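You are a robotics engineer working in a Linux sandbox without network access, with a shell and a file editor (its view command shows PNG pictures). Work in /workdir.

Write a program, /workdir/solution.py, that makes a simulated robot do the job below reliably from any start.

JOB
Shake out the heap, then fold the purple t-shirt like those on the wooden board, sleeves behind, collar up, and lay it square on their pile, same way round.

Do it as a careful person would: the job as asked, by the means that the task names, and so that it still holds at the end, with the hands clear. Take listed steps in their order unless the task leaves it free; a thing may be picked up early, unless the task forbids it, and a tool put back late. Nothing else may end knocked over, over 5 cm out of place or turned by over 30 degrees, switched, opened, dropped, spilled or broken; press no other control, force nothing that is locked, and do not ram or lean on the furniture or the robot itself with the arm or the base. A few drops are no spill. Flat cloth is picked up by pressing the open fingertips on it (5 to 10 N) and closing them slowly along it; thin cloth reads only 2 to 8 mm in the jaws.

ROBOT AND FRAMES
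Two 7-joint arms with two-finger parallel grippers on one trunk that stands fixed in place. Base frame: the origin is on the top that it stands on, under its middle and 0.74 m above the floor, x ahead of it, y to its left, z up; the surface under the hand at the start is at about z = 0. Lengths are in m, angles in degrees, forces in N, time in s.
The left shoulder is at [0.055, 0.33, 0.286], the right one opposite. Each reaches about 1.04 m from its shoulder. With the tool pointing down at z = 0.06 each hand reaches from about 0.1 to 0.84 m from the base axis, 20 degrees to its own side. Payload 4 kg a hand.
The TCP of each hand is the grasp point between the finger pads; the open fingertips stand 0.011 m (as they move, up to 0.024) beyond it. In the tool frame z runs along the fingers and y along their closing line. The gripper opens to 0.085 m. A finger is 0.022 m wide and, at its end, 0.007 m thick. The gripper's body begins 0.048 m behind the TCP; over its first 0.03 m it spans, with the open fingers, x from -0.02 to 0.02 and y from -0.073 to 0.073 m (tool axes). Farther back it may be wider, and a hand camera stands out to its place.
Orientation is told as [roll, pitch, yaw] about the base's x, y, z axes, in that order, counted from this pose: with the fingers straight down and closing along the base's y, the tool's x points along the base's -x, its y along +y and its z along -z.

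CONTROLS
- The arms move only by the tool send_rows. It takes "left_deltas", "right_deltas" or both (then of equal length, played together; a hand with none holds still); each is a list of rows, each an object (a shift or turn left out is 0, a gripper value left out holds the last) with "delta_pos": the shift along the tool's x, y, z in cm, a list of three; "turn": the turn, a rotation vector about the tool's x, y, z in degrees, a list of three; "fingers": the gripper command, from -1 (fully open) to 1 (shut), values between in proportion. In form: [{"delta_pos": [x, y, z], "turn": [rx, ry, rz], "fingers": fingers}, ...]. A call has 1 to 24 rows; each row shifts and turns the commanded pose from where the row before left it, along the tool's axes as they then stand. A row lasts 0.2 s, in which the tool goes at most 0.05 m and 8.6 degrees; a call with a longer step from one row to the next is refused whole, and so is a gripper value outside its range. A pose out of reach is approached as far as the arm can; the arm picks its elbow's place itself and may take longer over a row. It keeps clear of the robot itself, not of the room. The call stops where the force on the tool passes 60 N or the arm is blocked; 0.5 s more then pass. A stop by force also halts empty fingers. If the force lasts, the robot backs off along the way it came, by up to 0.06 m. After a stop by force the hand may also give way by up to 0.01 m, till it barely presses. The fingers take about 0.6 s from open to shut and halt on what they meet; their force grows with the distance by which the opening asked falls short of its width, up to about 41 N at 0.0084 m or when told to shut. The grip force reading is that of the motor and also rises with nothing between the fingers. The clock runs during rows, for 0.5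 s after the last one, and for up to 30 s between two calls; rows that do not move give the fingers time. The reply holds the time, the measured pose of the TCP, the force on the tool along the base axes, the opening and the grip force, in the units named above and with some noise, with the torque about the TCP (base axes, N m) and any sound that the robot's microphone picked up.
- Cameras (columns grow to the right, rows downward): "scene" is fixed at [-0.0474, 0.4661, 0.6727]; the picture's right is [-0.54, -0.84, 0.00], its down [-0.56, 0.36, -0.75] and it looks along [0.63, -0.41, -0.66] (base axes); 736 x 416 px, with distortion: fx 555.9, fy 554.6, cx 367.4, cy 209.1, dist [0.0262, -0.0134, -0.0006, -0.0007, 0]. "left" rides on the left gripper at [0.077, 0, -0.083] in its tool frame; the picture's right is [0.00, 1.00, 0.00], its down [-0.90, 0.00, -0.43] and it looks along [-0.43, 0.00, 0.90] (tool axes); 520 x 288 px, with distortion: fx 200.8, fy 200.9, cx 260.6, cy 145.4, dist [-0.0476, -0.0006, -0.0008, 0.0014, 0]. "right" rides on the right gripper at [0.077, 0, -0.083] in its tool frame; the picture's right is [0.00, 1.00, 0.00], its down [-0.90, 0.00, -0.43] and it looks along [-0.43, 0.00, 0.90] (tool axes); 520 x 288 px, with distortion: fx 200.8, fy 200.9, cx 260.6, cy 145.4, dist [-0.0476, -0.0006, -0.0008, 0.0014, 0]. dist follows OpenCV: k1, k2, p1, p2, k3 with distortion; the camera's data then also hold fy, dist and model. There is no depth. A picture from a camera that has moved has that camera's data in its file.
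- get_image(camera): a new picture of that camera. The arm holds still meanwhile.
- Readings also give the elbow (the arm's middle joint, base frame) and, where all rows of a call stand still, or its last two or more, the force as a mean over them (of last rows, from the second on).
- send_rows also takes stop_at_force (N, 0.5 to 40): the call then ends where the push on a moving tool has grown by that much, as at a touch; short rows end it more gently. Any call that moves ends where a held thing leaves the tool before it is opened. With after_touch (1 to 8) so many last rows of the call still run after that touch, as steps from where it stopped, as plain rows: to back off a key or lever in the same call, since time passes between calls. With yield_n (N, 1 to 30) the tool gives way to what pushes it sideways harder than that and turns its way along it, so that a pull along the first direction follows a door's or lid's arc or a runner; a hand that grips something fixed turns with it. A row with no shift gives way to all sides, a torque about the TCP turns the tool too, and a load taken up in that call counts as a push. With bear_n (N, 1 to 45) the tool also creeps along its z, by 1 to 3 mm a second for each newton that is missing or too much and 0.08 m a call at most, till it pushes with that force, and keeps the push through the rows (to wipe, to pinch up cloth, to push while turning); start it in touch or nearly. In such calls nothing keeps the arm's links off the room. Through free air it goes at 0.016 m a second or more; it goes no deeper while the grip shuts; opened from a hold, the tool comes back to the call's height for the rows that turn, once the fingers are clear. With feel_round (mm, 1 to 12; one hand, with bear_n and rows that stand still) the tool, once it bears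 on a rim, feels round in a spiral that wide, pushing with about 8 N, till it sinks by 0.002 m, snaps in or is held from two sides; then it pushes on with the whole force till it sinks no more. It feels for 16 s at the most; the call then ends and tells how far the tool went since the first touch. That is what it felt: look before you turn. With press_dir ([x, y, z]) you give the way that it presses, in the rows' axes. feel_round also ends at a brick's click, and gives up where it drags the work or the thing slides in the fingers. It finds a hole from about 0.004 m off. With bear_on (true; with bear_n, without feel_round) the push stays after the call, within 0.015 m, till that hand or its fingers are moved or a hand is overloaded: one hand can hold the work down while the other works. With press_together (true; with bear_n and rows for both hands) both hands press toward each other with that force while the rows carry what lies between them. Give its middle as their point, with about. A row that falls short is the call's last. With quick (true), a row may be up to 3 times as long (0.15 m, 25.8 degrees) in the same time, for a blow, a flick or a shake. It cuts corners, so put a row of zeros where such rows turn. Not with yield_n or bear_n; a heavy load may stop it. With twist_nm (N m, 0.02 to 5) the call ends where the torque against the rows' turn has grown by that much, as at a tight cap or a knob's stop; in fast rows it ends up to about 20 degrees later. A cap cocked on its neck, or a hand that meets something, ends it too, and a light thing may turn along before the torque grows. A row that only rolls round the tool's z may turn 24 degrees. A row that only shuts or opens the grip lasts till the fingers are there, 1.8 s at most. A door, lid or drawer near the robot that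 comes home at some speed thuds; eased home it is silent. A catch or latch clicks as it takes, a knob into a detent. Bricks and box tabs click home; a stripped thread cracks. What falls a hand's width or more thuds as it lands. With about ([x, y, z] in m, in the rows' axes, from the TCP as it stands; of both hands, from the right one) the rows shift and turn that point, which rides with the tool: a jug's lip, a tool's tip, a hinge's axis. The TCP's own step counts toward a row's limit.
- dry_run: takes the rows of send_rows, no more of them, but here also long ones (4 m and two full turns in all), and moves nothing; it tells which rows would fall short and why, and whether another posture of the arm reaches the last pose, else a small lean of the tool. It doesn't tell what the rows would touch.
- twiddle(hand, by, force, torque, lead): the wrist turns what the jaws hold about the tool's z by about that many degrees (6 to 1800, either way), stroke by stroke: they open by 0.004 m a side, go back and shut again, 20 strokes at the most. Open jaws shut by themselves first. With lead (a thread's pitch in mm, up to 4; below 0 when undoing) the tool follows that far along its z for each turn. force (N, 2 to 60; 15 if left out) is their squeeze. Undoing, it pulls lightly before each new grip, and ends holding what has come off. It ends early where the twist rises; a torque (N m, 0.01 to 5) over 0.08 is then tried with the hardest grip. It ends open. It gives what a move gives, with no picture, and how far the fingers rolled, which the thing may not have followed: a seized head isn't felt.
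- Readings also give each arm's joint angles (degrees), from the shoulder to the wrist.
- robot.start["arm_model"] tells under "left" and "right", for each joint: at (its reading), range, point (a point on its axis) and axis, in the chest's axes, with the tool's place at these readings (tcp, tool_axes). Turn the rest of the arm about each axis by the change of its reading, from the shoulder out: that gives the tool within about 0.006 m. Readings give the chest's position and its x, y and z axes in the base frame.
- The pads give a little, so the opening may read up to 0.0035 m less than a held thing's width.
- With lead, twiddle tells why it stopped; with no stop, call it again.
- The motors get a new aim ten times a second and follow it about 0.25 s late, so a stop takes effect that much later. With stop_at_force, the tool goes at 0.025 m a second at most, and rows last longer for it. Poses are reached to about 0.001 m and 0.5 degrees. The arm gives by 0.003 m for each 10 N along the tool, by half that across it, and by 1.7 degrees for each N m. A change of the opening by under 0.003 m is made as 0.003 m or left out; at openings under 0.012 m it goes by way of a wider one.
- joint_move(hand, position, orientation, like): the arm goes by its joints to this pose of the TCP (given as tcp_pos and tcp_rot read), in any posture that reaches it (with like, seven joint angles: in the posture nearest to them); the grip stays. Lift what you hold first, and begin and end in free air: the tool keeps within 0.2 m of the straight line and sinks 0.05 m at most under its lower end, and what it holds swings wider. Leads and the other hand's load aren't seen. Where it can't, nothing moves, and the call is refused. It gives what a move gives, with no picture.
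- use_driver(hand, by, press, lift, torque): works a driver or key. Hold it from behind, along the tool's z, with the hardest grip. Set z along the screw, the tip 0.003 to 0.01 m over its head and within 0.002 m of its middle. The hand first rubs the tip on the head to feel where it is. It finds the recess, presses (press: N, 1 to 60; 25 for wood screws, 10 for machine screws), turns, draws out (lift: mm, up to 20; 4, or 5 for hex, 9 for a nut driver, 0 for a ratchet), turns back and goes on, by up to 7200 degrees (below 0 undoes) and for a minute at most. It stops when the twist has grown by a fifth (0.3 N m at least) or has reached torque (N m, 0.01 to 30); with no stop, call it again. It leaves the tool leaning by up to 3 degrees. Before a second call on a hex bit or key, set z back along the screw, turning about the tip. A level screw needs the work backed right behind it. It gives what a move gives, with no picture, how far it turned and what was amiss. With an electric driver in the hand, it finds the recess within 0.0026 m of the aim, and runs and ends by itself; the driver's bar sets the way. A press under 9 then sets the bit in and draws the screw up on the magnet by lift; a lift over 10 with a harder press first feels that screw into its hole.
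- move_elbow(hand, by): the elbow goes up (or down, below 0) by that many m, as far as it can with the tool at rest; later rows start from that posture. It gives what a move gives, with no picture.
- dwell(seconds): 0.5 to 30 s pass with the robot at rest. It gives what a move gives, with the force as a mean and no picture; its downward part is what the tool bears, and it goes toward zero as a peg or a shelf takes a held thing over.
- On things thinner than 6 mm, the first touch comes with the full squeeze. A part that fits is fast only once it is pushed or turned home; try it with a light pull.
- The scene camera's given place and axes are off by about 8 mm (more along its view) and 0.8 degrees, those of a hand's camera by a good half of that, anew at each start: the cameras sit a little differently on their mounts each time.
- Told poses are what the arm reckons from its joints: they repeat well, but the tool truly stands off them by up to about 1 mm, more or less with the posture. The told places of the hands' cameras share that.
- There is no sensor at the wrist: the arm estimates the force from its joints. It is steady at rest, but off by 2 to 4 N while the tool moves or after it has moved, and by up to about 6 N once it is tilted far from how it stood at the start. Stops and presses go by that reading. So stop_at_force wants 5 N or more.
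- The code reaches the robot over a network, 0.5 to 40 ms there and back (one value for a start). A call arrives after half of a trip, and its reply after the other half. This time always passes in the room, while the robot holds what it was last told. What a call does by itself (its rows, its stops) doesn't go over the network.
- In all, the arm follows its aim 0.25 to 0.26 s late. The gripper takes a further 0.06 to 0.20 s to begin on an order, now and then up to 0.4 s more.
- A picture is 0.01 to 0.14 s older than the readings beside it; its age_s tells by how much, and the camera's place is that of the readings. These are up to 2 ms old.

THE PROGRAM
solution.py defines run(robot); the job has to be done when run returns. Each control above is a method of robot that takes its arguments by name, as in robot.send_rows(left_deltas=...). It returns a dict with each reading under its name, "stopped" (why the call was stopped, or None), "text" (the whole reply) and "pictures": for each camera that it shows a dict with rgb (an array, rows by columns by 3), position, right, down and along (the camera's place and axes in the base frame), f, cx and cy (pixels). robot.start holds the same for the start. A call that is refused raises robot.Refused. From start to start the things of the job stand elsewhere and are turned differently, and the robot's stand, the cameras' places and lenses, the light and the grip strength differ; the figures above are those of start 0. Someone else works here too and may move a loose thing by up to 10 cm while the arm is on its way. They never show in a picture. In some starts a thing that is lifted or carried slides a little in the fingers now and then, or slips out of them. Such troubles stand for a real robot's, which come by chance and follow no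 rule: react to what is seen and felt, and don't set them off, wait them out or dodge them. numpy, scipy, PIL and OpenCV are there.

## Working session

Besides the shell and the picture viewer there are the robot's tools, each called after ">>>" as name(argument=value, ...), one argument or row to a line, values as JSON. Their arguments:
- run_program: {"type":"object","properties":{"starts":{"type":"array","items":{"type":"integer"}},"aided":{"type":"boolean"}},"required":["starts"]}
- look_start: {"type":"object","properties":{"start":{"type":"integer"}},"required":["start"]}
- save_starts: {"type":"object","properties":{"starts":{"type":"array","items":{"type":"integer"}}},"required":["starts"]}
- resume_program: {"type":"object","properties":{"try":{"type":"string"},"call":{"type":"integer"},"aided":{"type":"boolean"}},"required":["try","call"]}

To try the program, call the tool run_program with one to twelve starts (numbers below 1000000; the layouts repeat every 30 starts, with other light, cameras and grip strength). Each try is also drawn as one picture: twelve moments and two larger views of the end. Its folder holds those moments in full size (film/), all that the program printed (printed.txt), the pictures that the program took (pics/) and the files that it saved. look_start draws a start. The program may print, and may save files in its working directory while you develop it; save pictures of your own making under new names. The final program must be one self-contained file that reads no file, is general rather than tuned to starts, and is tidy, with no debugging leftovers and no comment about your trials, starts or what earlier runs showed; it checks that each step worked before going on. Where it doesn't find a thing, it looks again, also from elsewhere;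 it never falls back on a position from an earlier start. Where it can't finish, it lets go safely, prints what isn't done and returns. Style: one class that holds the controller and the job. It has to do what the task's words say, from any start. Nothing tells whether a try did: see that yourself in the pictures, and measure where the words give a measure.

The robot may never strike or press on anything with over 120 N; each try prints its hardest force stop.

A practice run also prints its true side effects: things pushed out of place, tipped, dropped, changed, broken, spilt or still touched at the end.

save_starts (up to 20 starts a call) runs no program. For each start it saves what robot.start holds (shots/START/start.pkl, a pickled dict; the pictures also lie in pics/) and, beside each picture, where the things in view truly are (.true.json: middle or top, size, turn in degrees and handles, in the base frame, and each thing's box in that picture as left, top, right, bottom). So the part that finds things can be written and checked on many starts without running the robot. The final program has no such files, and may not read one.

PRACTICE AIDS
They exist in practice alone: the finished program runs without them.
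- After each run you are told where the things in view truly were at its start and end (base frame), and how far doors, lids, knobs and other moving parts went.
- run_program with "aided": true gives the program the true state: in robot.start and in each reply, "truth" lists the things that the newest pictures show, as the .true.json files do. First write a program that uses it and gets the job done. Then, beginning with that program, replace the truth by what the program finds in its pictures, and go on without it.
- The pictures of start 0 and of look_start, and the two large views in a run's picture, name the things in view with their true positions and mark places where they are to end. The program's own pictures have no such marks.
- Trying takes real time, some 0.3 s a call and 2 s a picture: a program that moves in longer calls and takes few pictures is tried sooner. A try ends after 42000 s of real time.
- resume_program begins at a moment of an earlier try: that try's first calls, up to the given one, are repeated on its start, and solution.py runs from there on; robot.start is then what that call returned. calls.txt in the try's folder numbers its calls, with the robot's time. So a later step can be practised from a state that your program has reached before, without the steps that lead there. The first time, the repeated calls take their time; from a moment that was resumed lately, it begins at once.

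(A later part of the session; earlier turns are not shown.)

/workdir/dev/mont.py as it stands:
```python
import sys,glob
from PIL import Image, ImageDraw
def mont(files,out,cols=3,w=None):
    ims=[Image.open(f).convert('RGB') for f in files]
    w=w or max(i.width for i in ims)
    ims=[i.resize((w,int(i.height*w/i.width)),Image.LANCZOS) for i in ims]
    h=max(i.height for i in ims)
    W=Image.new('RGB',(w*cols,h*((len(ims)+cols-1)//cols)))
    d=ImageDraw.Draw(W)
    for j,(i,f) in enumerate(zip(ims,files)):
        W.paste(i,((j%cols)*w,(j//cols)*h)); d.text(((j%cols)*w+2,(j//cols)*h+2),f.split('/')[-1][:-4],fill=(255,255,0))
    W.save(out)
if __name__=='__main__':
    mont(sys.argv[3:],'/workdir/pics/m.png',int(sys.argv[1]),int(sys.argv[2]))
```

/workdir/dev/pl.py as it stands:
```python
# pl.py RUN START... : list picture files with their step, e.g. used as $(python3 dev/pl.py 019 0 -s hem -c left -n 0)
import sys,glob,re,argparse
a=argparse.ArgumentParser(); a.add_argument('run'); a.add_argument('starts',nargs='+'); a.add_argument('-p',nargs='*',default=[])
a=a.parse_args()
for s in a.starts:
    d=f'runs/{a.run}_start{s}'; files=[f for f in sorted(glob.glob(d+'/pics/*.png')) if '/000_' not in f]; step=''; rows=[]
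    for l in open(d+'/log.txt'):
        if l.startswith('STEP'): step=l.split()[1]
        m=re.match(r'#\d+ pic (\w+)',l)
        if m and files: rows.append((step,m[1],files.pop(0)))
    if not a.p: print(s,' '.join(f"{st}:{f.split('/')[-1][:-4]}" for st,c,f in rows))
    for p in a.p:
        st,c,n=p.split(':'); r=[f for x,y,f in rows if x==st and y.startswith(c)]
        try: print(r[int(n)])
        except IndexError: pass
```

View /workdir/pics/m1.png

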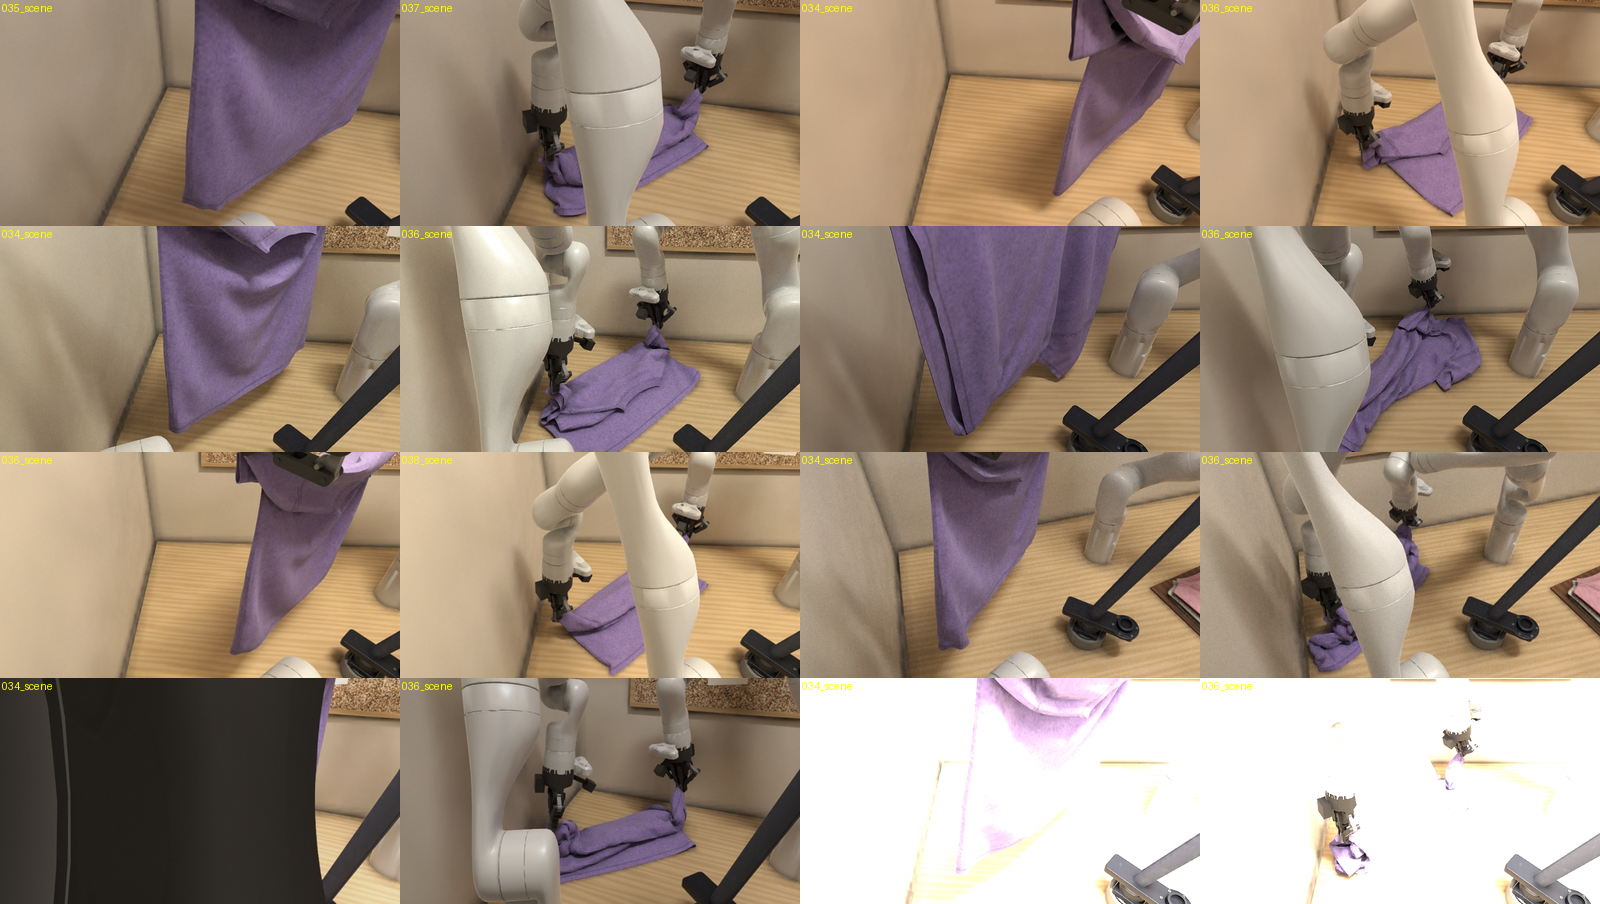

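View /workdir/pics/t.png

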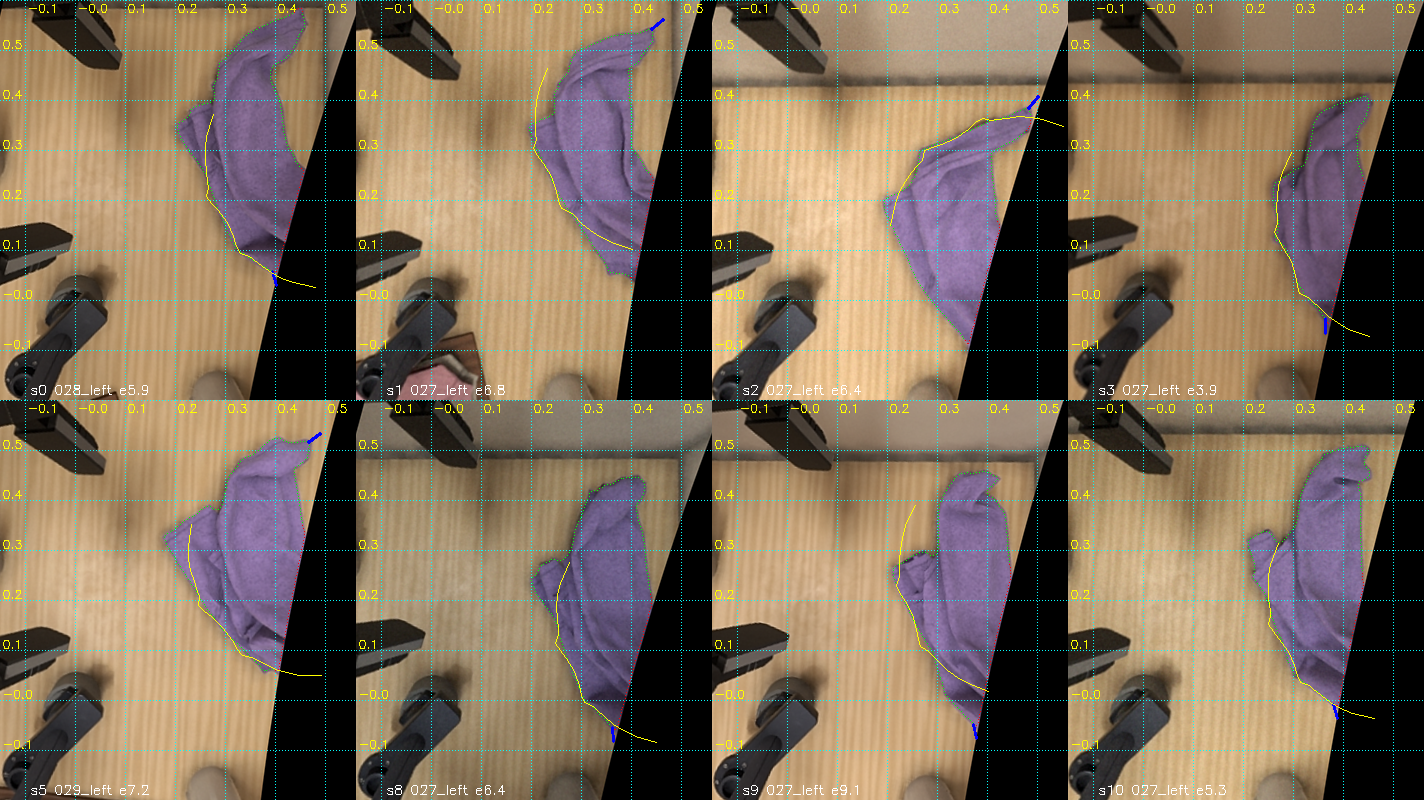

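```bash
cd /workdir && K="x=(-.05,.56),y=(-.05,.6),res=.0015" C=4 python3 dev/top.py $(python3 dev/pl.py 019 0 1 5 2 -p turn:l:0) $(python3 dev/pl.py 019 0 1 5 -p carry:l:0) $(python3 dev/pl.py 019 9 -p turn:l:0); for s in 0 1 5; do echo == $s; awk '/^STEP turn/{f=1} f' runs/019_start$s/log.txt | grep -v 'pic left\|plan flaw' | sed 's/q\[[^]]*\]//g; s/rt[0-9]* send//' | cut -c1-170; done
```

```text
== 0
STEP turn
#46 t97.6  l[0.12  0.287 0.441]  Fz1.2 w0.0851 r[0.284 0.058 0.441]  Fz2.1 w0.0851  
#48 pic right own [[0.184, 0.476, 0.017], [0.211, 0.102, 0.039], [0.167, 0.075, 0.01], [0.19, 0.532, 0.026]] neck [0.223 0.343 0.002] open 0.39
#49 pic scene own [[0.184, 0.476, 0.017], [0.211, 0.102, 0.039], [0.167, 0.075, 0.01], [0.19, 0.532, 0.026]] neck [0.223 0.343 0.002] open 0.39
END [0.429 0.327 0.   ] -179.80144829742852 0.4776360333061812
TAKE {'left': ([0.417, 0.55, 0.0], -90), 'right': ([0.418, 0.104, 0.0], -90)}
#50 t103.7  l[0.416 0.538 0.042]  Fz-1.3 w0.0503 r[0.417 0.112 0.043]  Fz1.6 w0.0503  
#51 t106.1  l[0.418 0.541 0.029]  Fz8.6 w0.0036 r[0.417 0.114 0.029]  Fz17.4 w0.008  
#52 t108.5  l[0.301 0.515 0.478]  Fz-1.1 w0.0032 r[0.303 0.067 0.477]  Fz0.4 w0.0036  
#53 t111.8  l[0.299 0.516 0.478]  Fz-1.8 w0.0032 r[0.303 0.067 0.477]  Fz3.2 w0.0036  
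#54 pic scene own [[0.267, 0.484, 0.17], [0.281, 0.052, 0.221], [0.293, 0.079, 0.174], [0.306, 0.496, 0.206]] neck [0.323 0.306 0.081] open 0.1
#55 t115.5  l[0.343 0.518 0.282]  Fz-1.0 w0.0029 r[0.343 0.075 0.282]  Fz2.9 w0.0036  
#56 t118.7  l[0.105 0.52  0.044]  Fz1.0 w0.0029 r[0.104 0.082 0.042]  Fz2.8 w0.0036  
#57 pic scene own [[0.335, 0.484, 0.002], [0.26, 0.056, 0.002], [0.376, 0.064, 0.006], [0.346, 0.497, 0.001]] neck [0.442 0.3   0.002] open 0.49
#58 t120.5  l[0.105 0.52  0.044]  Fz0.7 w0.0249 r[0.104 0.082 0.042]  Fz2.5 w0.0256  
#59 t121.7  l[0.099 0.52  0.114]  Fz-0.6 w0.0249 r[0.098 0.082 0.113]  Fz2.9 w0.0256  
STEP pile
#60 t125.2  l[0.23  0.475 0.174]  Fz0.0 w0.0249 r[ 0.017 -0.415  0.392]  Fz1.7 w0.0847  
#61 pic right own [[0.336, 0.484, 0.002], [0.261, 0.057, 0.002], [0.377, 0.063, 0.006], [0.346, 0.497, 0.001]] neck [0.442 0.3   0.002] open 0.5
PILE [-0.063 -0.39   0.047] 19.25 0.35711806198911566 0.28330654636889774
STEP carry
#62 t128.7  l[0.12  0.302 0.439]  Fz0.4 w0.0851 r[0.281 0.059 0.444]  Fz0.3 w0.0847  
#64 pic right own [[0.336, 0.484, 0.002], [0.261, 0.057, 0.002], [0.377, 0.063, 0.006], [0.346, 0.497, 0.001]] neck [0.442 0.3   0.002] open 0.5
#65 pic scene own [[0.336, 0.484, 0.002], [0.261, 0.057, 0.002], [0.377, 0.063, 0.006], [0.346, 0.497, 0.001]] neck [0.442 0.3   0.002] open 0.5
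END [0.097 0.29  0.   ] -0.20970505979970527 0.4766590453315802
TAKE {'left': ([0.122, 0.433, 0.0], 0), 'right': ([0.347, 0.433, 0.0], 0)}
#66 t135.0  l[0.122 0.433 0.044]  Fz-1.8 w0.0503 r[0.35  0.433 0.044]  Fz3.5 w0.05  
  ctrl off right [-2. -0. -4. -0.  4. -0. -2.]
#67 t137.9  l[0.124 0.434 0.029]  Fz10.7 w0.0072 r[0.35  0.434 0.028]  Fz5.7 w0.0061  
#68 t142.1  l[0.12  0.338 0.532]  Fz-1.8 w0.0065 r[0.34  0.348 0.533]  Fz-1.7 w0.0051  
#69 pic scene own [[0.311, 0.367, 0.477], [0.301, 0.379, 0.114], [0.311, 0.338, 0.043], [0.334, 0.389, 0.47]] neck [0.42  0.396 0.383] open 0.09
#70 t146.5  l[-0.136  0.036  0.803]  Fz-2.8 w0.0061 r[0.045 0.159 0.802]  Fz-4.9 w0.0047  
  ctrl off left [ 5. -1. -2.  0.  4. -4. -1.]
#71 t150.9  l[-0.445 -0.224  0.917]  Fz-1.4 w0.0061 r[-0.269 -0.1    0.917]  Fz-1.9 w0.0047  
#72 t155.1  l[-0.262 -0.423  0.59 ]  Fz0.7 w0.0061 r[-0.058 -0.343  0.583]  Fz-0.3 w0.0044  
#74 pic right own [[-0.1, -0.326, 0.532], [-0.144, -0.359, 0.173], [-0.129, -0.39, 0.102], [-0.119, -0.304, 0.407]] neck [-0.013 -0.278  0.423] open 0.09
#75 t158.9  l[-0.156 -0.592  0.329]  Fz-0.3 w0.0047 r[ 0.058 -0.536  0.339]  Fz2.4 w0.0044  
  ctrl off right [ 1.  3. -3.  0.  3. -4. -3.]
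#77 pic right own [[0.041, -0.547, 0.266], [-0.058, -0.408, 0.063], [-0.077, -0.372, 0.048], [0.02, -0.514, 0.131]] neck [ 0.136 -0.5    0.181] open 0.17
#78 t162.7  l[-0.253 -0.323  0.089]  Fz0.5 w0.0044 r[-0.039 -0.262  0.091]  Fz3.3 w0.0044  
#80 pic right own [[-0.035, -0.282, 0.062], [-0.061, -0.403, 0.055], [-0.077, -0.372, 0.048], [-0.005, -0.421, 0.053]] neck [ 0.094 -0.343  0.049] open 0.29
#81 t164.3  l[-0.253 -0.323  0.089]  Fz-0.8 w0.0256 r[-0.039 -0.262  0.09 ]  Fz2.1 w0.0253  
#82 t166.1  l[-0.26  -0.304  0.159]  Fz-0.7 w0.0256 r[-0.046 -0.244  0.159]  Fz2.1 w0.0253  
STEP look
#83 t169.6  l[-0.347  0.01   0.46 ]  Fz0.6 w0.0256 r[-0.117 -0.193  0.469]  Fz-0.7 w0.0253  
  ctrl off left [ 3.  0. -3. -0.  2. -3. -2.]
#84 t172.2  l[-0.242  0.107  0.595]  Fz-1.3 w0.0256 r[-0.011 -0.418  0.393]  Fz1.5 w0.0847  
#85 pic right own [[-0.032, -0.288, 0.064], [-0.061, -0.403, 0.055], [-0.077, -0.372, 0.048], [-0.005, -0.422, 0.052]] neck [ 0.094 -0.344  0.049] open 0.3
== 1
STEP turn
#46 t101.3  l[0.119 0.303 0.439]  Fz-1.8 w0.0853 r[0.29  0.06  0.443]  Fz-0.1 w0.0853  
#48 pic right own [[0.17, 0.496, 0.026], [0.192, 0.083, 0.002], [0.211, 0.095, 0.009], [0.191, 0.553, 0.022]] neck [0.241 0.378 0.002] open 0.38
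#49 pic scene own [[0.17, 0.496, 0.026], [0.192, 0.083, 0.002], [0.211, 0.095, 0.009], [0.191, 0.553, 0.022]] neck [0.241 0.378 0.002] open 0.38
END [0.424 0.33  0.   ] 179.95554454101853 0.4691771566840905
TAKE {'left': ([0.412, 0.549, 0.0], 270), 'right': ([0.412, 0.112, 0.0], 270)}
#50 t107.0  l[0.411 0.543 0.044]  Fz-1.9 w0.0505 r[0.409 0.119 0.043]  Fz-1.9 w0.0505  
#51 t109.4  l[0.413 0.544 0.03 ]  Fz4.0 w0.0041 r[0.408 0.121 0.029]  Fz16.1 w0.0073  
#52 t112.6  l[0.297 0.527 0.477]  Fz-2.3 w0.0041 r[0.299 0.086 0.478]  Fz-0.9 w0.0059  
#53 t115.9  l[0.296 0.526 0.478]  Fz-2.1 w0.0041 r[0.299 0.086 0.478]  Fz-3.0 w0.0059  
#54 pic scene own [[0.269, 0.498, 0.199], [0.287, 0.078, 0.26], [0.311, 0.064, 0.184], [0.3, 0.506, 0.228]] neck [0.299 0.34  0.082] open 0.1
#55 t118.9  l[0.337 0.528 0.283]  Fz-2.1 w0.0035 r[0.338 0.09  0.282]  Fz-1.6 w0.0051  
  ctrl off right [-4.  0. -5.  0. -0. -0. -0.]
#56 t122.9  l[0.099 0.532 0.043]  Fz-0.3 w0.0035 r[0.095 0.095 0.044]  Fz-0.2 w0.0051  
  ctrl off right [ 3.  1.  4.  0. -3.  1.  3.]
#57 pic scene own [[0.303, 0.503, 0.002], [0.245, 0.083, 0.002], [0.357, 0.07, 0.01], [0.317, 0.506, 0.007]] neck [0.441 0.34  0.002] open 0.51
#58 t124.5  l[0.1   0.531 0.043]  Fz-0.7 w0.0248 r[0.095 0.095 0.044]  Fz0.1 w0.0251  
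#59 t126.3  l[0.094 0.532 0.114]  Fz-0.4 w0.0248 r[0.089 0.095 0.114]  Fz-3.1 w0.0251  
STEP pile
#60 t131.2  l[0.111 0.567 0.147]  Fz-2.2 w0.0248 r[ 0.029 -0.293  0.4  ]  Fz-1.4 w0.0853  
#61 pic right own [[0.303, 0.503, 0.002], [0.245, 0.083, 0.002], [0.358, 0.069, 0.01], [0.317, 0.506, 0.007]] neck [0.441 0.34  0.002] open 0.53
PILE [-0.063 -0.26   0.047] 15.75 0.35483663769459395 0.28177177111361196
STEP carry
#62 t135.2  l[0.121 0.302 0.439]  Fz-0.2 w0.0853 r[0.286 0.052 0.443]  Fz-0.1 w0.0853  
#64 pic right own [[0.303, 0.503, 0.002], [0.245, 0.083, 0.002], [0.358, 0.069, 0.01], [0.317, 0.506, 0.007]] neck [0.441 0.34  0.002] open 0.53
#65 pic scene own [[0.303, 0.503, 0.002], [0.245, 0.083, 0.002], [0.358, 0.069, 0.01], [0.317, 0.506, 0.007]] neck [0.441 0.34  0.002] open 0.53
END [0.062 0.307 0.   ] -0.5481458946869915 0.46785208476282497
TAKE {'left': ([0.088, 0.45, 0.0], -1), 'right': ([0.313, 0.448, 0.0], -1)}
#66 t141.6  l[0.088 0.45  0.044]  Fz-0.3 w0.0505 r[0.314 0.448 0.044]  Fz-1.1 w0.0505  
#67 t144.4  l[0.09  0.451 0.028]  Fz8.7 w0.0051 r[0.315 0.449 0.029]  Fz6.7 w0.0065  
#68 t149.3  l[0.089 0.352 0.536]  Fz-2.5 w0.0049 r[0.308 0.361 0.537]  Fz-0.6 w0.0059  
#69 pic scene own [[0.299, 0.39, 0.465], [0.279, 0.4, 0.129], [0.343, 0.398, 0.067], [0.276, 0.424, 0.331]] neck [0.378 0.344 0.383] open 0.09
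#70 t153.7  l[-0.105  0.036  0.775]  Fz-0.2 w0.0041 r[0.073 0.162 0.775]  Fz-2.4 w0.0051  
  ctrl off left [ 5. -1. -1. -0.  4. -5. -1.]
#71 t158.1  l[-0.423 -0.206  0.939]  Fz0.2 w0.0041 r[-0.259 -0.071  0.941]  Fz-2.6 w0.0051  
#72 t162.5  l[-0.255 -0.279  0.587]  Fz1.6 w0.0035 r[-0.048 -0.212  0.582]  Fz-0.3 w0.0049  
#74 pic right own [[-0.076, -0.185, 0.512], [-0.153, -0.218, 0.182], [-0.086, -0.21, 0.111], [-0.104, -0.183, 0.387]] neck [ 0.018 -0.212  0.423] open 0.09
#75 t166.3  l[-0.167 -0.457  0.33 ]  Fz2.0 w0.0035 r[ 0.048 -0.408  0.339]  Fz-2.3 w0.0049  
  ctrl off right [ 3.  3. -2. -0.  1. -4. -3.]
#77 pic right own [[0.039, -0.416, 0.256], [-0.063, -0.278, 0.056], [-0.014, -0.205, 0.056], [0.003, -0.39, 0.127]] neck [ 0.129 -0.397  0.182] open 0.2
#78 t170.3  l[-0.249 -0.182  0.088]  Fz2.7 w0.0035 r[-0.033 -0.142  0.091]  Fz1.5 w0.0043  
#80 pic right own [[-0.025, -0.17, 0.063], [-0.064, -0.276, 0.052], [-0.013, -0.202, 0.056], [-0.004, -0.308, 0.053]] neck [ 0.067 -0.241  0.052] open 0.28
#81 t171.9  l[-0.249 -0.182  0.088]  Fz0.9 w0.0243 r[-0.033 -0.142  0.09 ]  Fz0.2 w0.0257  
#82 t173.0  l[-0.255 -0.163  0.158]  Fz-1.8 w0.0243 r[-0.038 -0.122  0.16 ]  Fz0.3 w0.0257  
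STEP look
#83 t176.1  l[-0.347  0.012  0.461]  Fz1.5 w0.0243 r[-0.091 -0.199  0.581]  Fz-1.5 w0.0257  
#84 t178.8  l[-0.223  0.159  0.596]  Fz-0.1 w0.0243 r[ 0.005 -0.29   0.397]  Fz-1.6 w0.0848  
#85 pic right own [[-0.024, -0.175, 0.065], [-0.064, -0.276, 0.052], [-0.013, -0.204, 0.056], [-0.004, -0.308, 0.053]] neck [ 0.067 -0.24   0.052] open 0.29
== 5
STEP turn
#47 t99.2  l[0.12  0.307 0.439]  Fz-1.0 w0.0853 r[0.275 0.055 0.442]  Fz0.8 w0.0853  
#49 pic right own [[0.225, 0.529, 0.014], [0.221, 0.149, 0.033], [0.197, 0.052, 0.002], [0.204, 0.523, 0.026]] neck [0.237 0.332 0.002] open 0.41
#50 pic scene own [[0.225, 0.529, 0.014], [0.221, 0.149, 0.033], [0.197, 0.052, 0.002], [0.204, 0.523, 0.026]] neck [0.237 0.332 0.002] open 0.41
END [0.448 0.31  0.   ] 177.65538713032413 0.47909239753602345
TAKE {'left': ([0.445, 0.533, 0.0], 268), 'right': ([0.427, 0.087, 0.0], 268)}
#51 t103.4  l[0.444 0.531 0.043]  Fz-0.8 w0.0505 r[0.426 0.094 0.043]  Fz0.3 w0.0505  
#52 t105.8  l[0.446 0.531 0.029]  Fz6.1 w0.0037 r[0.425 0.095 0.029]  Fz13.5 w0.0087  
#53 t108.0  l[0.343 0.531 0.479]  Fz-1.9 w0.0037 r[0.347 0.078 0.479]  Fz-1.8 w0.004  
#54 t110.7  l[0.343 0.531 0.478]  Fz-2.5 w0.0037 r[0.346 0.078 0.479]  Fz-1.2 w0.004  
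#55 pic scene own [[0.327, 0.526, 0.218], [0.301, 0.107, 0.238], [0.413, 0.066, 0.174], [0.349, 0.525, 0.178]] neck [0.348 0.293 0.062] open 0.1
#56 t114.5  l[0.384 0.535 0.281]  Fz-1.5 w0.0031 r[0.387 0.086 0.284]  Fz-0.1 w0.004  
  ctrl off right [-3. -0. -3. -0.  0.  0. -0.]
#57 t117.7  l[0.145 0.536 0.043]  Fz0.2 w0.0031 r[0.141 0.089 0.044]  Fz1.7 w0.004  
#58 pic scene own [[0.346, 0.537, 0.006], [0.302, 0.104, 0.002], [0.409, 0.058, 0.001], [0.386, 0.533, 0.007]] neck [0.47  0.299 0.002] open 0.53
#59 t119.8  l[0.146 0.536 0.043]  Fz-0.3 w0.0251 r[0.142 0.089 0.044]  Fz0.1 w0.0248  
#60 t121.0  l[0.139 0.535 0.114]  Fz-0.9 w0.0251 r[0.136 0.089 0.115]  Fz-0.1 w0.0248  
STEP pile
#61 t124.6  l[0.163 0.525 0.142]  Fz-0.7 w0.0251 r[ 0.023 -0.35   0.402]  Fz-0.3 w0.0849  
#62 pic right own [[0.347, 0.537, 0.006], [0.302, 0.104, 0.002], [0.409, 0.058, 0.001], [0.386, 0.533, 0.006]] neck [0.47  0.299 0.002] open 0.54
PILE [-0.009 -0.362  0.047] -6.749999999999995 0.3407085231514997 0.2711674383498673
STEP carry
#63 t128.0  l[0.12  0.303 0.439]  Fz-1.8 w0.0853 r[0.287 0.052 0.443]  Fz0.0 w0.0849  
#65 pic right own [[0.347, 0.537, 0.006], [0.302, 0.104, 0.002], [0.409, 0.058, 0.001], [0.386, 0.533, 0.006]] neck [0.47  0.299 0.002] open 0.54
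#66 pic scene own [[0.347, 0.537, 0.006], [0.302, 0.104, 0.002], [0.409, 0.058, 0.001], [0.386, 0.533, 0.006]] neck [0.47  0.299 0.002] open 0.54
END [0.122 0.304 0.   ] -1.5272708506726609 0.4690672548596882
TAKE {'left': ([0.151, 0.446, 0.0], -2), 'right': ([0.376, 0.44, 0.0], -2)}
#67 t133.6  l[0.149 0.447 0.043]  Fz-0.8 w0.0505 r[0.378 0.44  0.043]  Fz0.6 w0.0499  
#68 t136.4  l[0.15  0.447 0.028]  Fz8.8 w0.0081 r[0.379 0.44  0.027]  Fz4.9 w0.0047  
#69 t140.8  l[0.148 0.349 0.532]  Fz-1.7 w0.0068 r[0.37  0.36  0.533]  Fz-0.2 w0.0047  
#70 pic scene own [[0.159, 0.373, 0.313], [0.204, 0.388, 0.106], [0.368, 0.317, 0.045], [0.321, 0.413, 0.352]] neck [0.404 0.411 0.333] open 0.11
#71 t145.3  l[-0.13   0.03   0.805]  Fz-4.6 w0.0065 r[0.051 0.159 0.805]  Fz1.2 w0.0043  
#72 t149.8  l[-0.444 -0.253  0.893]  Fz-3.9 w0.0065 r[-0.269 -0.123  0.896]  Fz0.7 w0.0043  
#73 t154.3  l[-0.197 -0.326  0.593]  Fz-4.3 w0.0059 r[ 0.022 -0.331  0.59 ]  Fz-0.8 w0.0043  
#75 pic right own [[-0.186, -0.322, 0.372], [-0.211, -0.335, 0.169], [-0.038, -0.335, 0.105], [-0.059, -0.279, 0.432]] neck [ 0.031 -0.288  0.374] open 0.1
#76 t158.2  l[-0.182 -0.502  0.33 ]  Fz-3.6 w0.004 r[ 0.036 -0.546  0.341]  Fz1.0 w0.004  
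  ctrl off right [  2.   9. -11.  -0.   9.  -9.  -8.]
#78 pic right own [[-0.176, -0.493, 0.105], [-0.199, -0.356, 0.034], [0.005, -0.342, 0.048], [0.028, -0.517, 0.145]] neck [ 0.098 -0.502  0.142] open 0.22
#79 t162.1  l[-0.154 -0.22   0.089]  Fz0.3 w0.0037 r[ 0.065 -0.262  0.091]  Fz0.7 w0.004  
  ctrl off left [ 2.  5. -6.  0.  3. -7.  2.]
#81 pic right own [[-0.163, -0.425, 0.072], [-0.2, -0.357, 0.029], [0.006, -0.342, 0.048], [0.053, -0.405, 0.064]] neck [ 0.083 -0.438  0.053] open 0.3
#82 t163.5  l[-0.154 -0.22   0.088]  Fz-1.2 w0.0248 r[ 0.065 -0.262  0.091]  Fz0.4 w0.0248  
#83 t164.7  l[-0.152 -0.2    0.159]  Fz-2.9 w0.0248 r[ 0.068 -0.242  0.161]  Fz1.0 w0.0248  
  ctrl off left [ 1.  2. -3.  0.  1. -4.  1.]
STEP look
#84 t167.7  l[-0.346  0.01   0.462]  Fz-4.4 w0.0248 r[-0.019 -0.164  0.437]  Fz0.7 w0.0248  
#85 t170.5  l[-0.233  0.112  0.595]  Fz-3.7 w0.0248 r[ 0.035 -0.394  0.402]  Fz-1.2 w0.0853  
#86 pic right own [[-0.164, -0.427, 0.071], [-0.2, -0.357, 0.029], [0.006, -0.342, 0.048], [0.053, -0.407, 0.064]] neck [ 0.083 -0.441  0.053] open 0.31
```

View /workdir/pics/t.png

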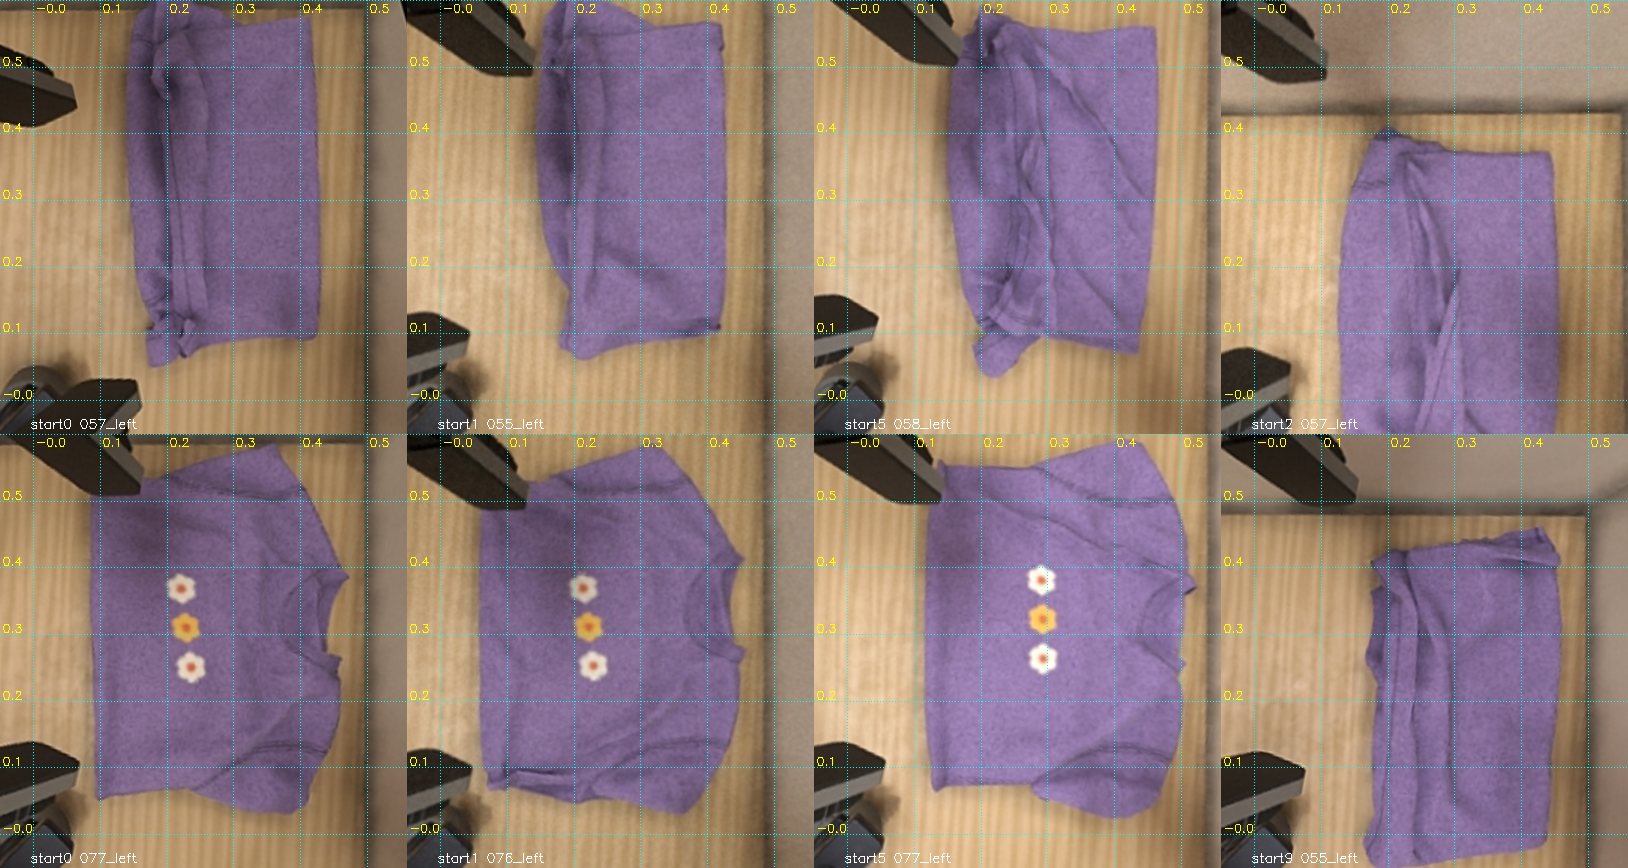

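```bash
cd /workdir && K="z=.058,x=(-.32,.22),y=(-.62,-.05),res=.001" C=3 python3 dev/top.py $(python3 dev/pl.py 019 0 1 5 -p pile:r:0) $(python3 dev/pl.py 019 0 1 5 -p look:r:0)
```

```text
(no output)
```

View /workdir/pics/t.png

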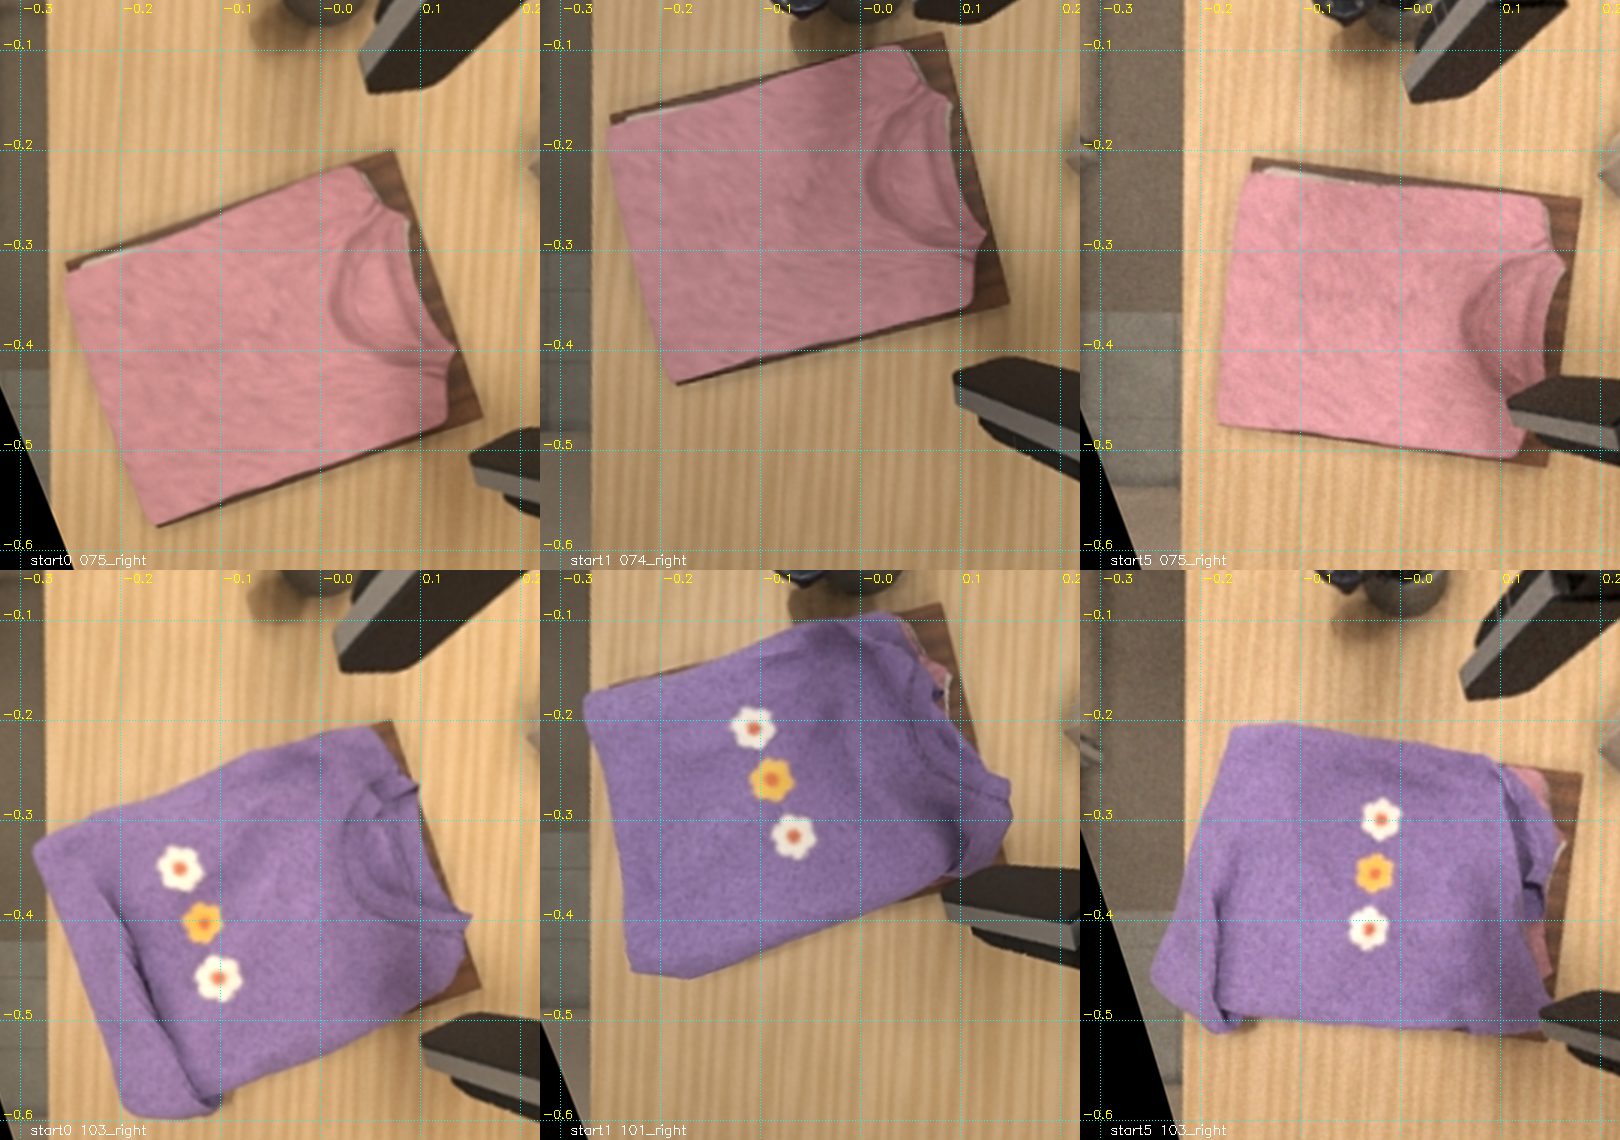

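```bash
cd /workdir && for s in 0 1 5 2 9; do echo == $s; awk '/^STEP hem/{f=1} /^STEP turn/{exit} f' runs/019_start$s/log.txt | grep -v 'pic left\|pic right\|plan flaw' | sed 's/q\[[^]]*\]//g; s/rt[0-9]* send//' | cut -c1-170; done; python3 dev/mont.py 3 540 $(python3 dev/pl.py 019 0 1 5 2 -p hem:s:1 hem:s:2 hem:s:3)
```

```text
== 0
STEP hem
#32 t69.6  l[0.122 0.298 0.439]  Fz0.8 w0.0851 r[0.29  0.057 0.441]  Fz0.4 w0.0851  
#35 pic scene own [[0.005, 0.47, 0.004], [0.291, 0.099, 0.002], [0.443, 0.079, 0.001], [0.045, 0.536, 0.003]] neck [0.248 0.28  0.015] open 0.31
TAKE {'left': ([0.024, 0.452, 0.0], 259), 'right': ([0.297, 0.128, 0.0], -5)}
#36 t75.2  l[0.026 0.454 0.043]  Fz1.8 w0.0503 r[0.301 0.128 0.044]  Fz1.7 w0.0503  
#37 t78.1  l[0.027 0.454 0.027]  Fz11.9 w0.0055 r[0.302 0.131 0.028]  Fz10.6 w0.0032  
#38 t82.2  l[0.211 0.492 0.736]  Fz-2.8 w0.0051 r[0.218 0.069 0.737]  Fz-1.3 w0.0029  
  ctrl off left [-3. -0. -2. -0. -2. -0.  1.]
#39 t84.9  l[0.21  0.492 0.736]  Fz-1.7 w0.0051 r[0.218 0.068 0.736]  Fz-0.7 w0.0029  
  ctrl off left [ 9.  1.  6. -0.  4.  1. -2.]
#40 pic scene own [[0.224, 0.51, 0.724], [0.226, 0.097, 0.718], [0.213, 0.088, 0.176], [0.196, 0.53, 0.216]] neck [0.179 0.343 0.089] open 0.11
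#41 t88.9  l[0.436 0.502 0.282]  Fz0.9 w0.0051 r[0.435 0.082 0.284]  Fz2.4 w0.0029  
#42 pic scene own [[0.445, 0.511, 0.261], [0.443, 0.093, 0.251], [0.168, 0.076, 0.009], [0.19, 0.532, 0.027]] neck [0.224 0.344 0.002] open 0.43
#43 t91.7  l[0.226 0.5   0.127]  Fz-0.1 w0.0051 r[0.218 0.085 0.13 ]  Fz2.4 w0.0029  
#44 pic scene own [[0.224, 0.511, 0.106], [0.219, 0.096, 0.097], [0.168, 0.076, 0.009], [0.19, 0.532, 0.027]] neck [0.223 0.345 0.002] open 0.38
#45 t93.2  l[0.226 0.5   0.127]  Fz0.5 w0.03 r[0.218 0.084 0.129]  Fz0.8 w0.03  
== 1
STEP hem
#32 t69.6  l[0.12  0.301 0.439]  Fz-1.3 w0.0853 r[0.288 0.057 0.442]  Fz-0.3 w0.0853  
#35 pic scene own [[-0.045, 0.311, 0.006], [0.312, 0.022, 0.002], [0.437, 0.085, 0.012], [0.073, 0.598, 0.016]] neck [0.206 0.285 0.008] open 0.44
TAKE {'left': ([-0.037, 0.321, 0.0], -88), 'right': ([0.31, 0.042, 0.0], 6)}
#36 t78.9  l[-0.03   0.334  0.04 ]  Fz1.3 w0.0505 r[0.295 0.046 0.039]  Fz-1.4 w0.05  
  ctrl off left [-4.  1. -5. -0.  5.  0. -6.]
#37 t81.7  l[-0.03   0.332  0.027]  Fz22.2 w0.0027 r[0.294 0.049 0.027]  Fz24.8 w0.0041  
  ctrl off left [-3. -0. -4. -0.  3.  1. -3.]
#38 t86.4  l[0.205 0.537 0.737]  Fz-2.0 w0.0027 r[0.238 0.102 0.728]  Fz-5.5 w0.0035  
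#39 t89.4  l[0.205 0.538 0.738]  Fz-3.4 w0.0027 r[0.238 0.103 0.727]  Fz-4.3 w0.0035  
#40 pic scene own [[0.235, 0.533, 0.72], [0.267, 0.11, 0.73], [0.25, 0.078, 0.213], [0.203, 0.554, 0.219]] neck [0.226 0.342 0.099] open 0.1
#41 t93.5  l[0.429 0.534 0.282]  Fz0.3 w0.0027 r[0.423 0.094 0.278]  Fz-2.7 w0.0035  
#42 pic scene own [[0.448, 0.522, 0.255], [0.444, 0.089, 0.259], [0.212, 0.093, 0.011], [0.192, 0.554, 0.023]] neck [0.242 0.379 0.002] open 0.41
#43 t96.3  l[0.218 0.535 0.128]  Fz-0.1 w0.0027 r[0.209 0.092 0.128]  Fz-1.4 w0.0035  
#44 pic scene own [[0.221, 0.524, 0.095], [0.22, 0.09, 0.101], [0.212, 0.093, 0.011], [0.192, 0.554, 0.023]] neck [0.241 0.378 0.002] open 0.38
#45 t98.1  l[0.218 0.535 0.129]  Fz-0.6 w0.0297 r[0.209 0.091 0.127]  Fz-2.3 w0.0305  
== 5
STEP hem
#33 t70.4  l[0.121 0.302 0.439]  Fz-2.1 w0.0853 r[0.29  0.057 0.442]  Fz0.3 w0.0853  
#36 pic scene own [[-0.03, 0.401, 0.002], [0.32, 0.069, 0.002], [0.478, 0.076, 0.005], [0.048, 0.536, 0.019]] neck [0.289 0.319 0.018] open 0.38
TAKE {'left': ([0.005, 0.389, 0.0], 265), 'right': ([0.316, 0.096, 0.0], 1)}
#37 t76.6  l[0.007 0.397 0.043]  Fz-1.9 w0.0505 r[0.317 0.097 0.044]  Fz0.3 w0.0505  
#38 t79.0  l[0.008 0.397 0.027]  Fz13.2 w0.0059 r[0.318 0.098 0.026]  Fz4.2 w0.0043  
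  ctrl off left [-2. -0. -3. -0.  3.  1. -3.]
#39 t83.4  l[0.204 0.523 0.74 ]  Fz-3.4 w0.0025 r[0.241 0.1   0.721]  Fz0.8 w0.004  
  ctrl off left [ 2.  0.  3. -0. -1.  1.  1.]
#40 t86.4  l[0.204 0.523 0.739]  Fz-2.9 w0.0025 r[0.241 0.1   0.721]  Fz0.4 w0.004  
  ctrl off right [ 1.  2. -5. -0.  4.  2. -2.]
#41 pic scene own [[0.218, 0.522, 0.717], [0.267, 0.105, 0.712], [0.271, 0.07, 0.179], [0.209, 0.533, 0.219]] neck [0.219 0.327 0.084] open 0.1
#42 t90.7  l[0.477 0.522 0.285]  Fz-1.6 w0.0025 r[0.476 0.095 0.284]  Fz1.2 w0.004  
  ctrl off right [-13.   0. -12.  -1.  -1.  -0.   1.]
#43 pic scene own [[0.48, 0.52, 0.258], [0.489, 0.095, 0.26], [0.197, 0.052, 0.002], [0.202, 0.523, 0.027]] neck [0.238 0.332 0.002] open 0.46
#44 t93.5  l[0.264 0.523 0.129]  Fz-0.9 w0.0025 r[0.269 0.097 0.13 ]  Fz-1.2 w0.004  
  ctrl off right [ 2. -1.  3. -0. -3. -0.  3.]
#45 pic scene own [[0.257, 0.52, 0.103], [0.266, 0.093, 0.104], [0.197, 0.052, 0.002], [0.202, 0.523, 0.027]] neck [0.238 0.332 0.002] open 0.41
#46 t95.1  l[0.264 0.524 0.129]  Fz-1.2 w0.0304 r[0.27  0.096 0.13 ]  Fz0.0 w0.0301  
== 2
STEP hem
#32 t66.7  l[0.122 0.294 0.44 ]  Fz-0.6 w0.0849 r[0.291 0.056 0.441]  Fz0.6 w0.0852  
#35 pic scene own [[-0.003, 0.245, 0.003], [0.346, -0.049, 0.002], [0.389, 0.068, 0.086], [0.112, 0.278, 0.039]] neck [0.242 0.136 0.015] open 0.36
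TAKE {'left': ([0.021, 0.24, 0.0], -82), 'right': ([0.357, -0.052, 0.0], 15)}
#36 t73.6  l[0.026 0.23  0.041]  Fz1.3 w0.0501 r[ 0.365 -0.042  0.04 ]  Fz-0.9 w0.0504  
#37 t76.5  l[0.028 0.231 0.028]  Fz17.5 w0.0039 r[ 0.363 -0.041  0.028]  Fz21.3 w0.0033  
#38 t80.5  l[0.213 0.357 0.74 ]  Fz-0.2 w0.0021 r[ 0.211 -0.087  0.729]  Fz-0.5 w0.0024  
#39 t83.8  l[0.213 0.357 0.739]  Fz-0.5 w0.0021 r[ 0.211 -0.088  0.729]  Fz0.3 w0.0024  
#40 pic scene own [[0.214, 0.378, 0.731], [0.225, -0.064, 0.718], [0.214, -0.082, 0.175], [0.267, 0.398, 0.179]] neck [0.233 0.127 0.065] open 0.11
#41 t88.0  l[0.473 0.363 0.283]  Fz1.6 w0.0021 r[ 0.473 -0.073  0.285]  Fz0.3 w0.0024  
#42 pic scene own [[0.477, 0.383, 0.271], [0.479, -0.067, 0.252], [0.143, -0.126, 0.007], [0.228, 0.378, 0.008]] neck [0.223 0.131 0.002] open 0.51
#43 t90.8  l[0.268 0.366 0.127]  Fz-1.1 w0.0021 r[ 0.269 -0.062  0.125]  Fz-1.0 w0.0024  
#44 pic scene own [[0.248, 0.378, 0.116], [0.25, -0.072, 0.1], [0.143, -0.126, 0.007], [0.228, 0.378, 0.008]] neck [0.223 0.131 0.002] open 0.45
#45 t92.4  l[0.268 0.366 0.127]  Fz-0.9 w0.03 r[ 0.269 -0.062  0.126]  Fz-0.9 w0.0303  
== 9
STEP hem
#32 t65.5  l[0.121 0.296 0.44 ]  Fz0.3 w0.0853 r[0.287 0.056 0.443]  Fz0.1 w0.0853  
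#35 pic scene own [[-0.011, 0.421, 0.003], [0.276, 0.042, 0.002], [0.455, 0.061, 0.001], [0.074, 0.428, 0.023]] neck [0.256 0.215 0.036] open 0.28
TAKE {'left': ([0.018, 0.415, 0.0], 259), 'right': ([0.285, 0.063, 0.0], -5)}
#36 t72.3  l[0.025 0.406 0.04 ]  Fz-0.4 w0.0505 r[0.291 0.065 0.042]  Fz-0.5 w0.0505  
  ctrl off right [-3.  0. -3.  0.  3. -1. -3.]
#37 t74.7  l[0.029 0.408 0.029]  Fz23.1 w0.0077 r[0.291 0.069 0.028]  Fz14.0 w0.0053  
#38 t79.1  l[0.211 0.399 0.739]  Fz0.6 w0.0037 r[ 0.214 -0.043  0.733]  Fz-0.3 w0.0025  
#39 t81.6  l[0.211 0.4   0.738]  Fz-1.1 w0.0037 r[ 0.214 -0.042  0.733]  Fz-0.7 w0.0025  
#40 pic scene own [[0.221, 0.438, 0.732], [0.223, -0.013, 0.725], [0.235, -0.011, 0.188], [0.193, 0.408, 0.35]] neck [0.185 0.313 0.179] open 0.11
#41 t85.7  l[0.42  0.411 0.284]  Fz0.3 w0.0037 r[ 0.422 -0.027  0.285]  Fz-0.3 w0.0025  
#42 pic scene own [[0.425, 0.441, 0.256], [0.421, -0.02, 0.254], [0.185, -0.013, 0.003], [0.304, 0.424, 0.015]] neck [0.166 0.291 0.006] open 0.38
#43 t88.5  l[0.218 0.409 0.126]  Fz0.2 w0.0031 r[ 0.2   -0.024  0.129]  Fz-1.2 w0.0025  
#44 pic scene own [[0.196, 0.439, 0.108], [0.202, -0.019, 0.097], [0.185, -0.013, 0.003], [0.304, 0.424, 0.013]] neck [0.165 0.291 0.004] open 0.36
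#45 t90.0  l[0.218 0.409 0.125]  Fz0.3 w0.0304 r[ 0.201 -0.023  0.129]  Fz-1.1 w0.0304  
```

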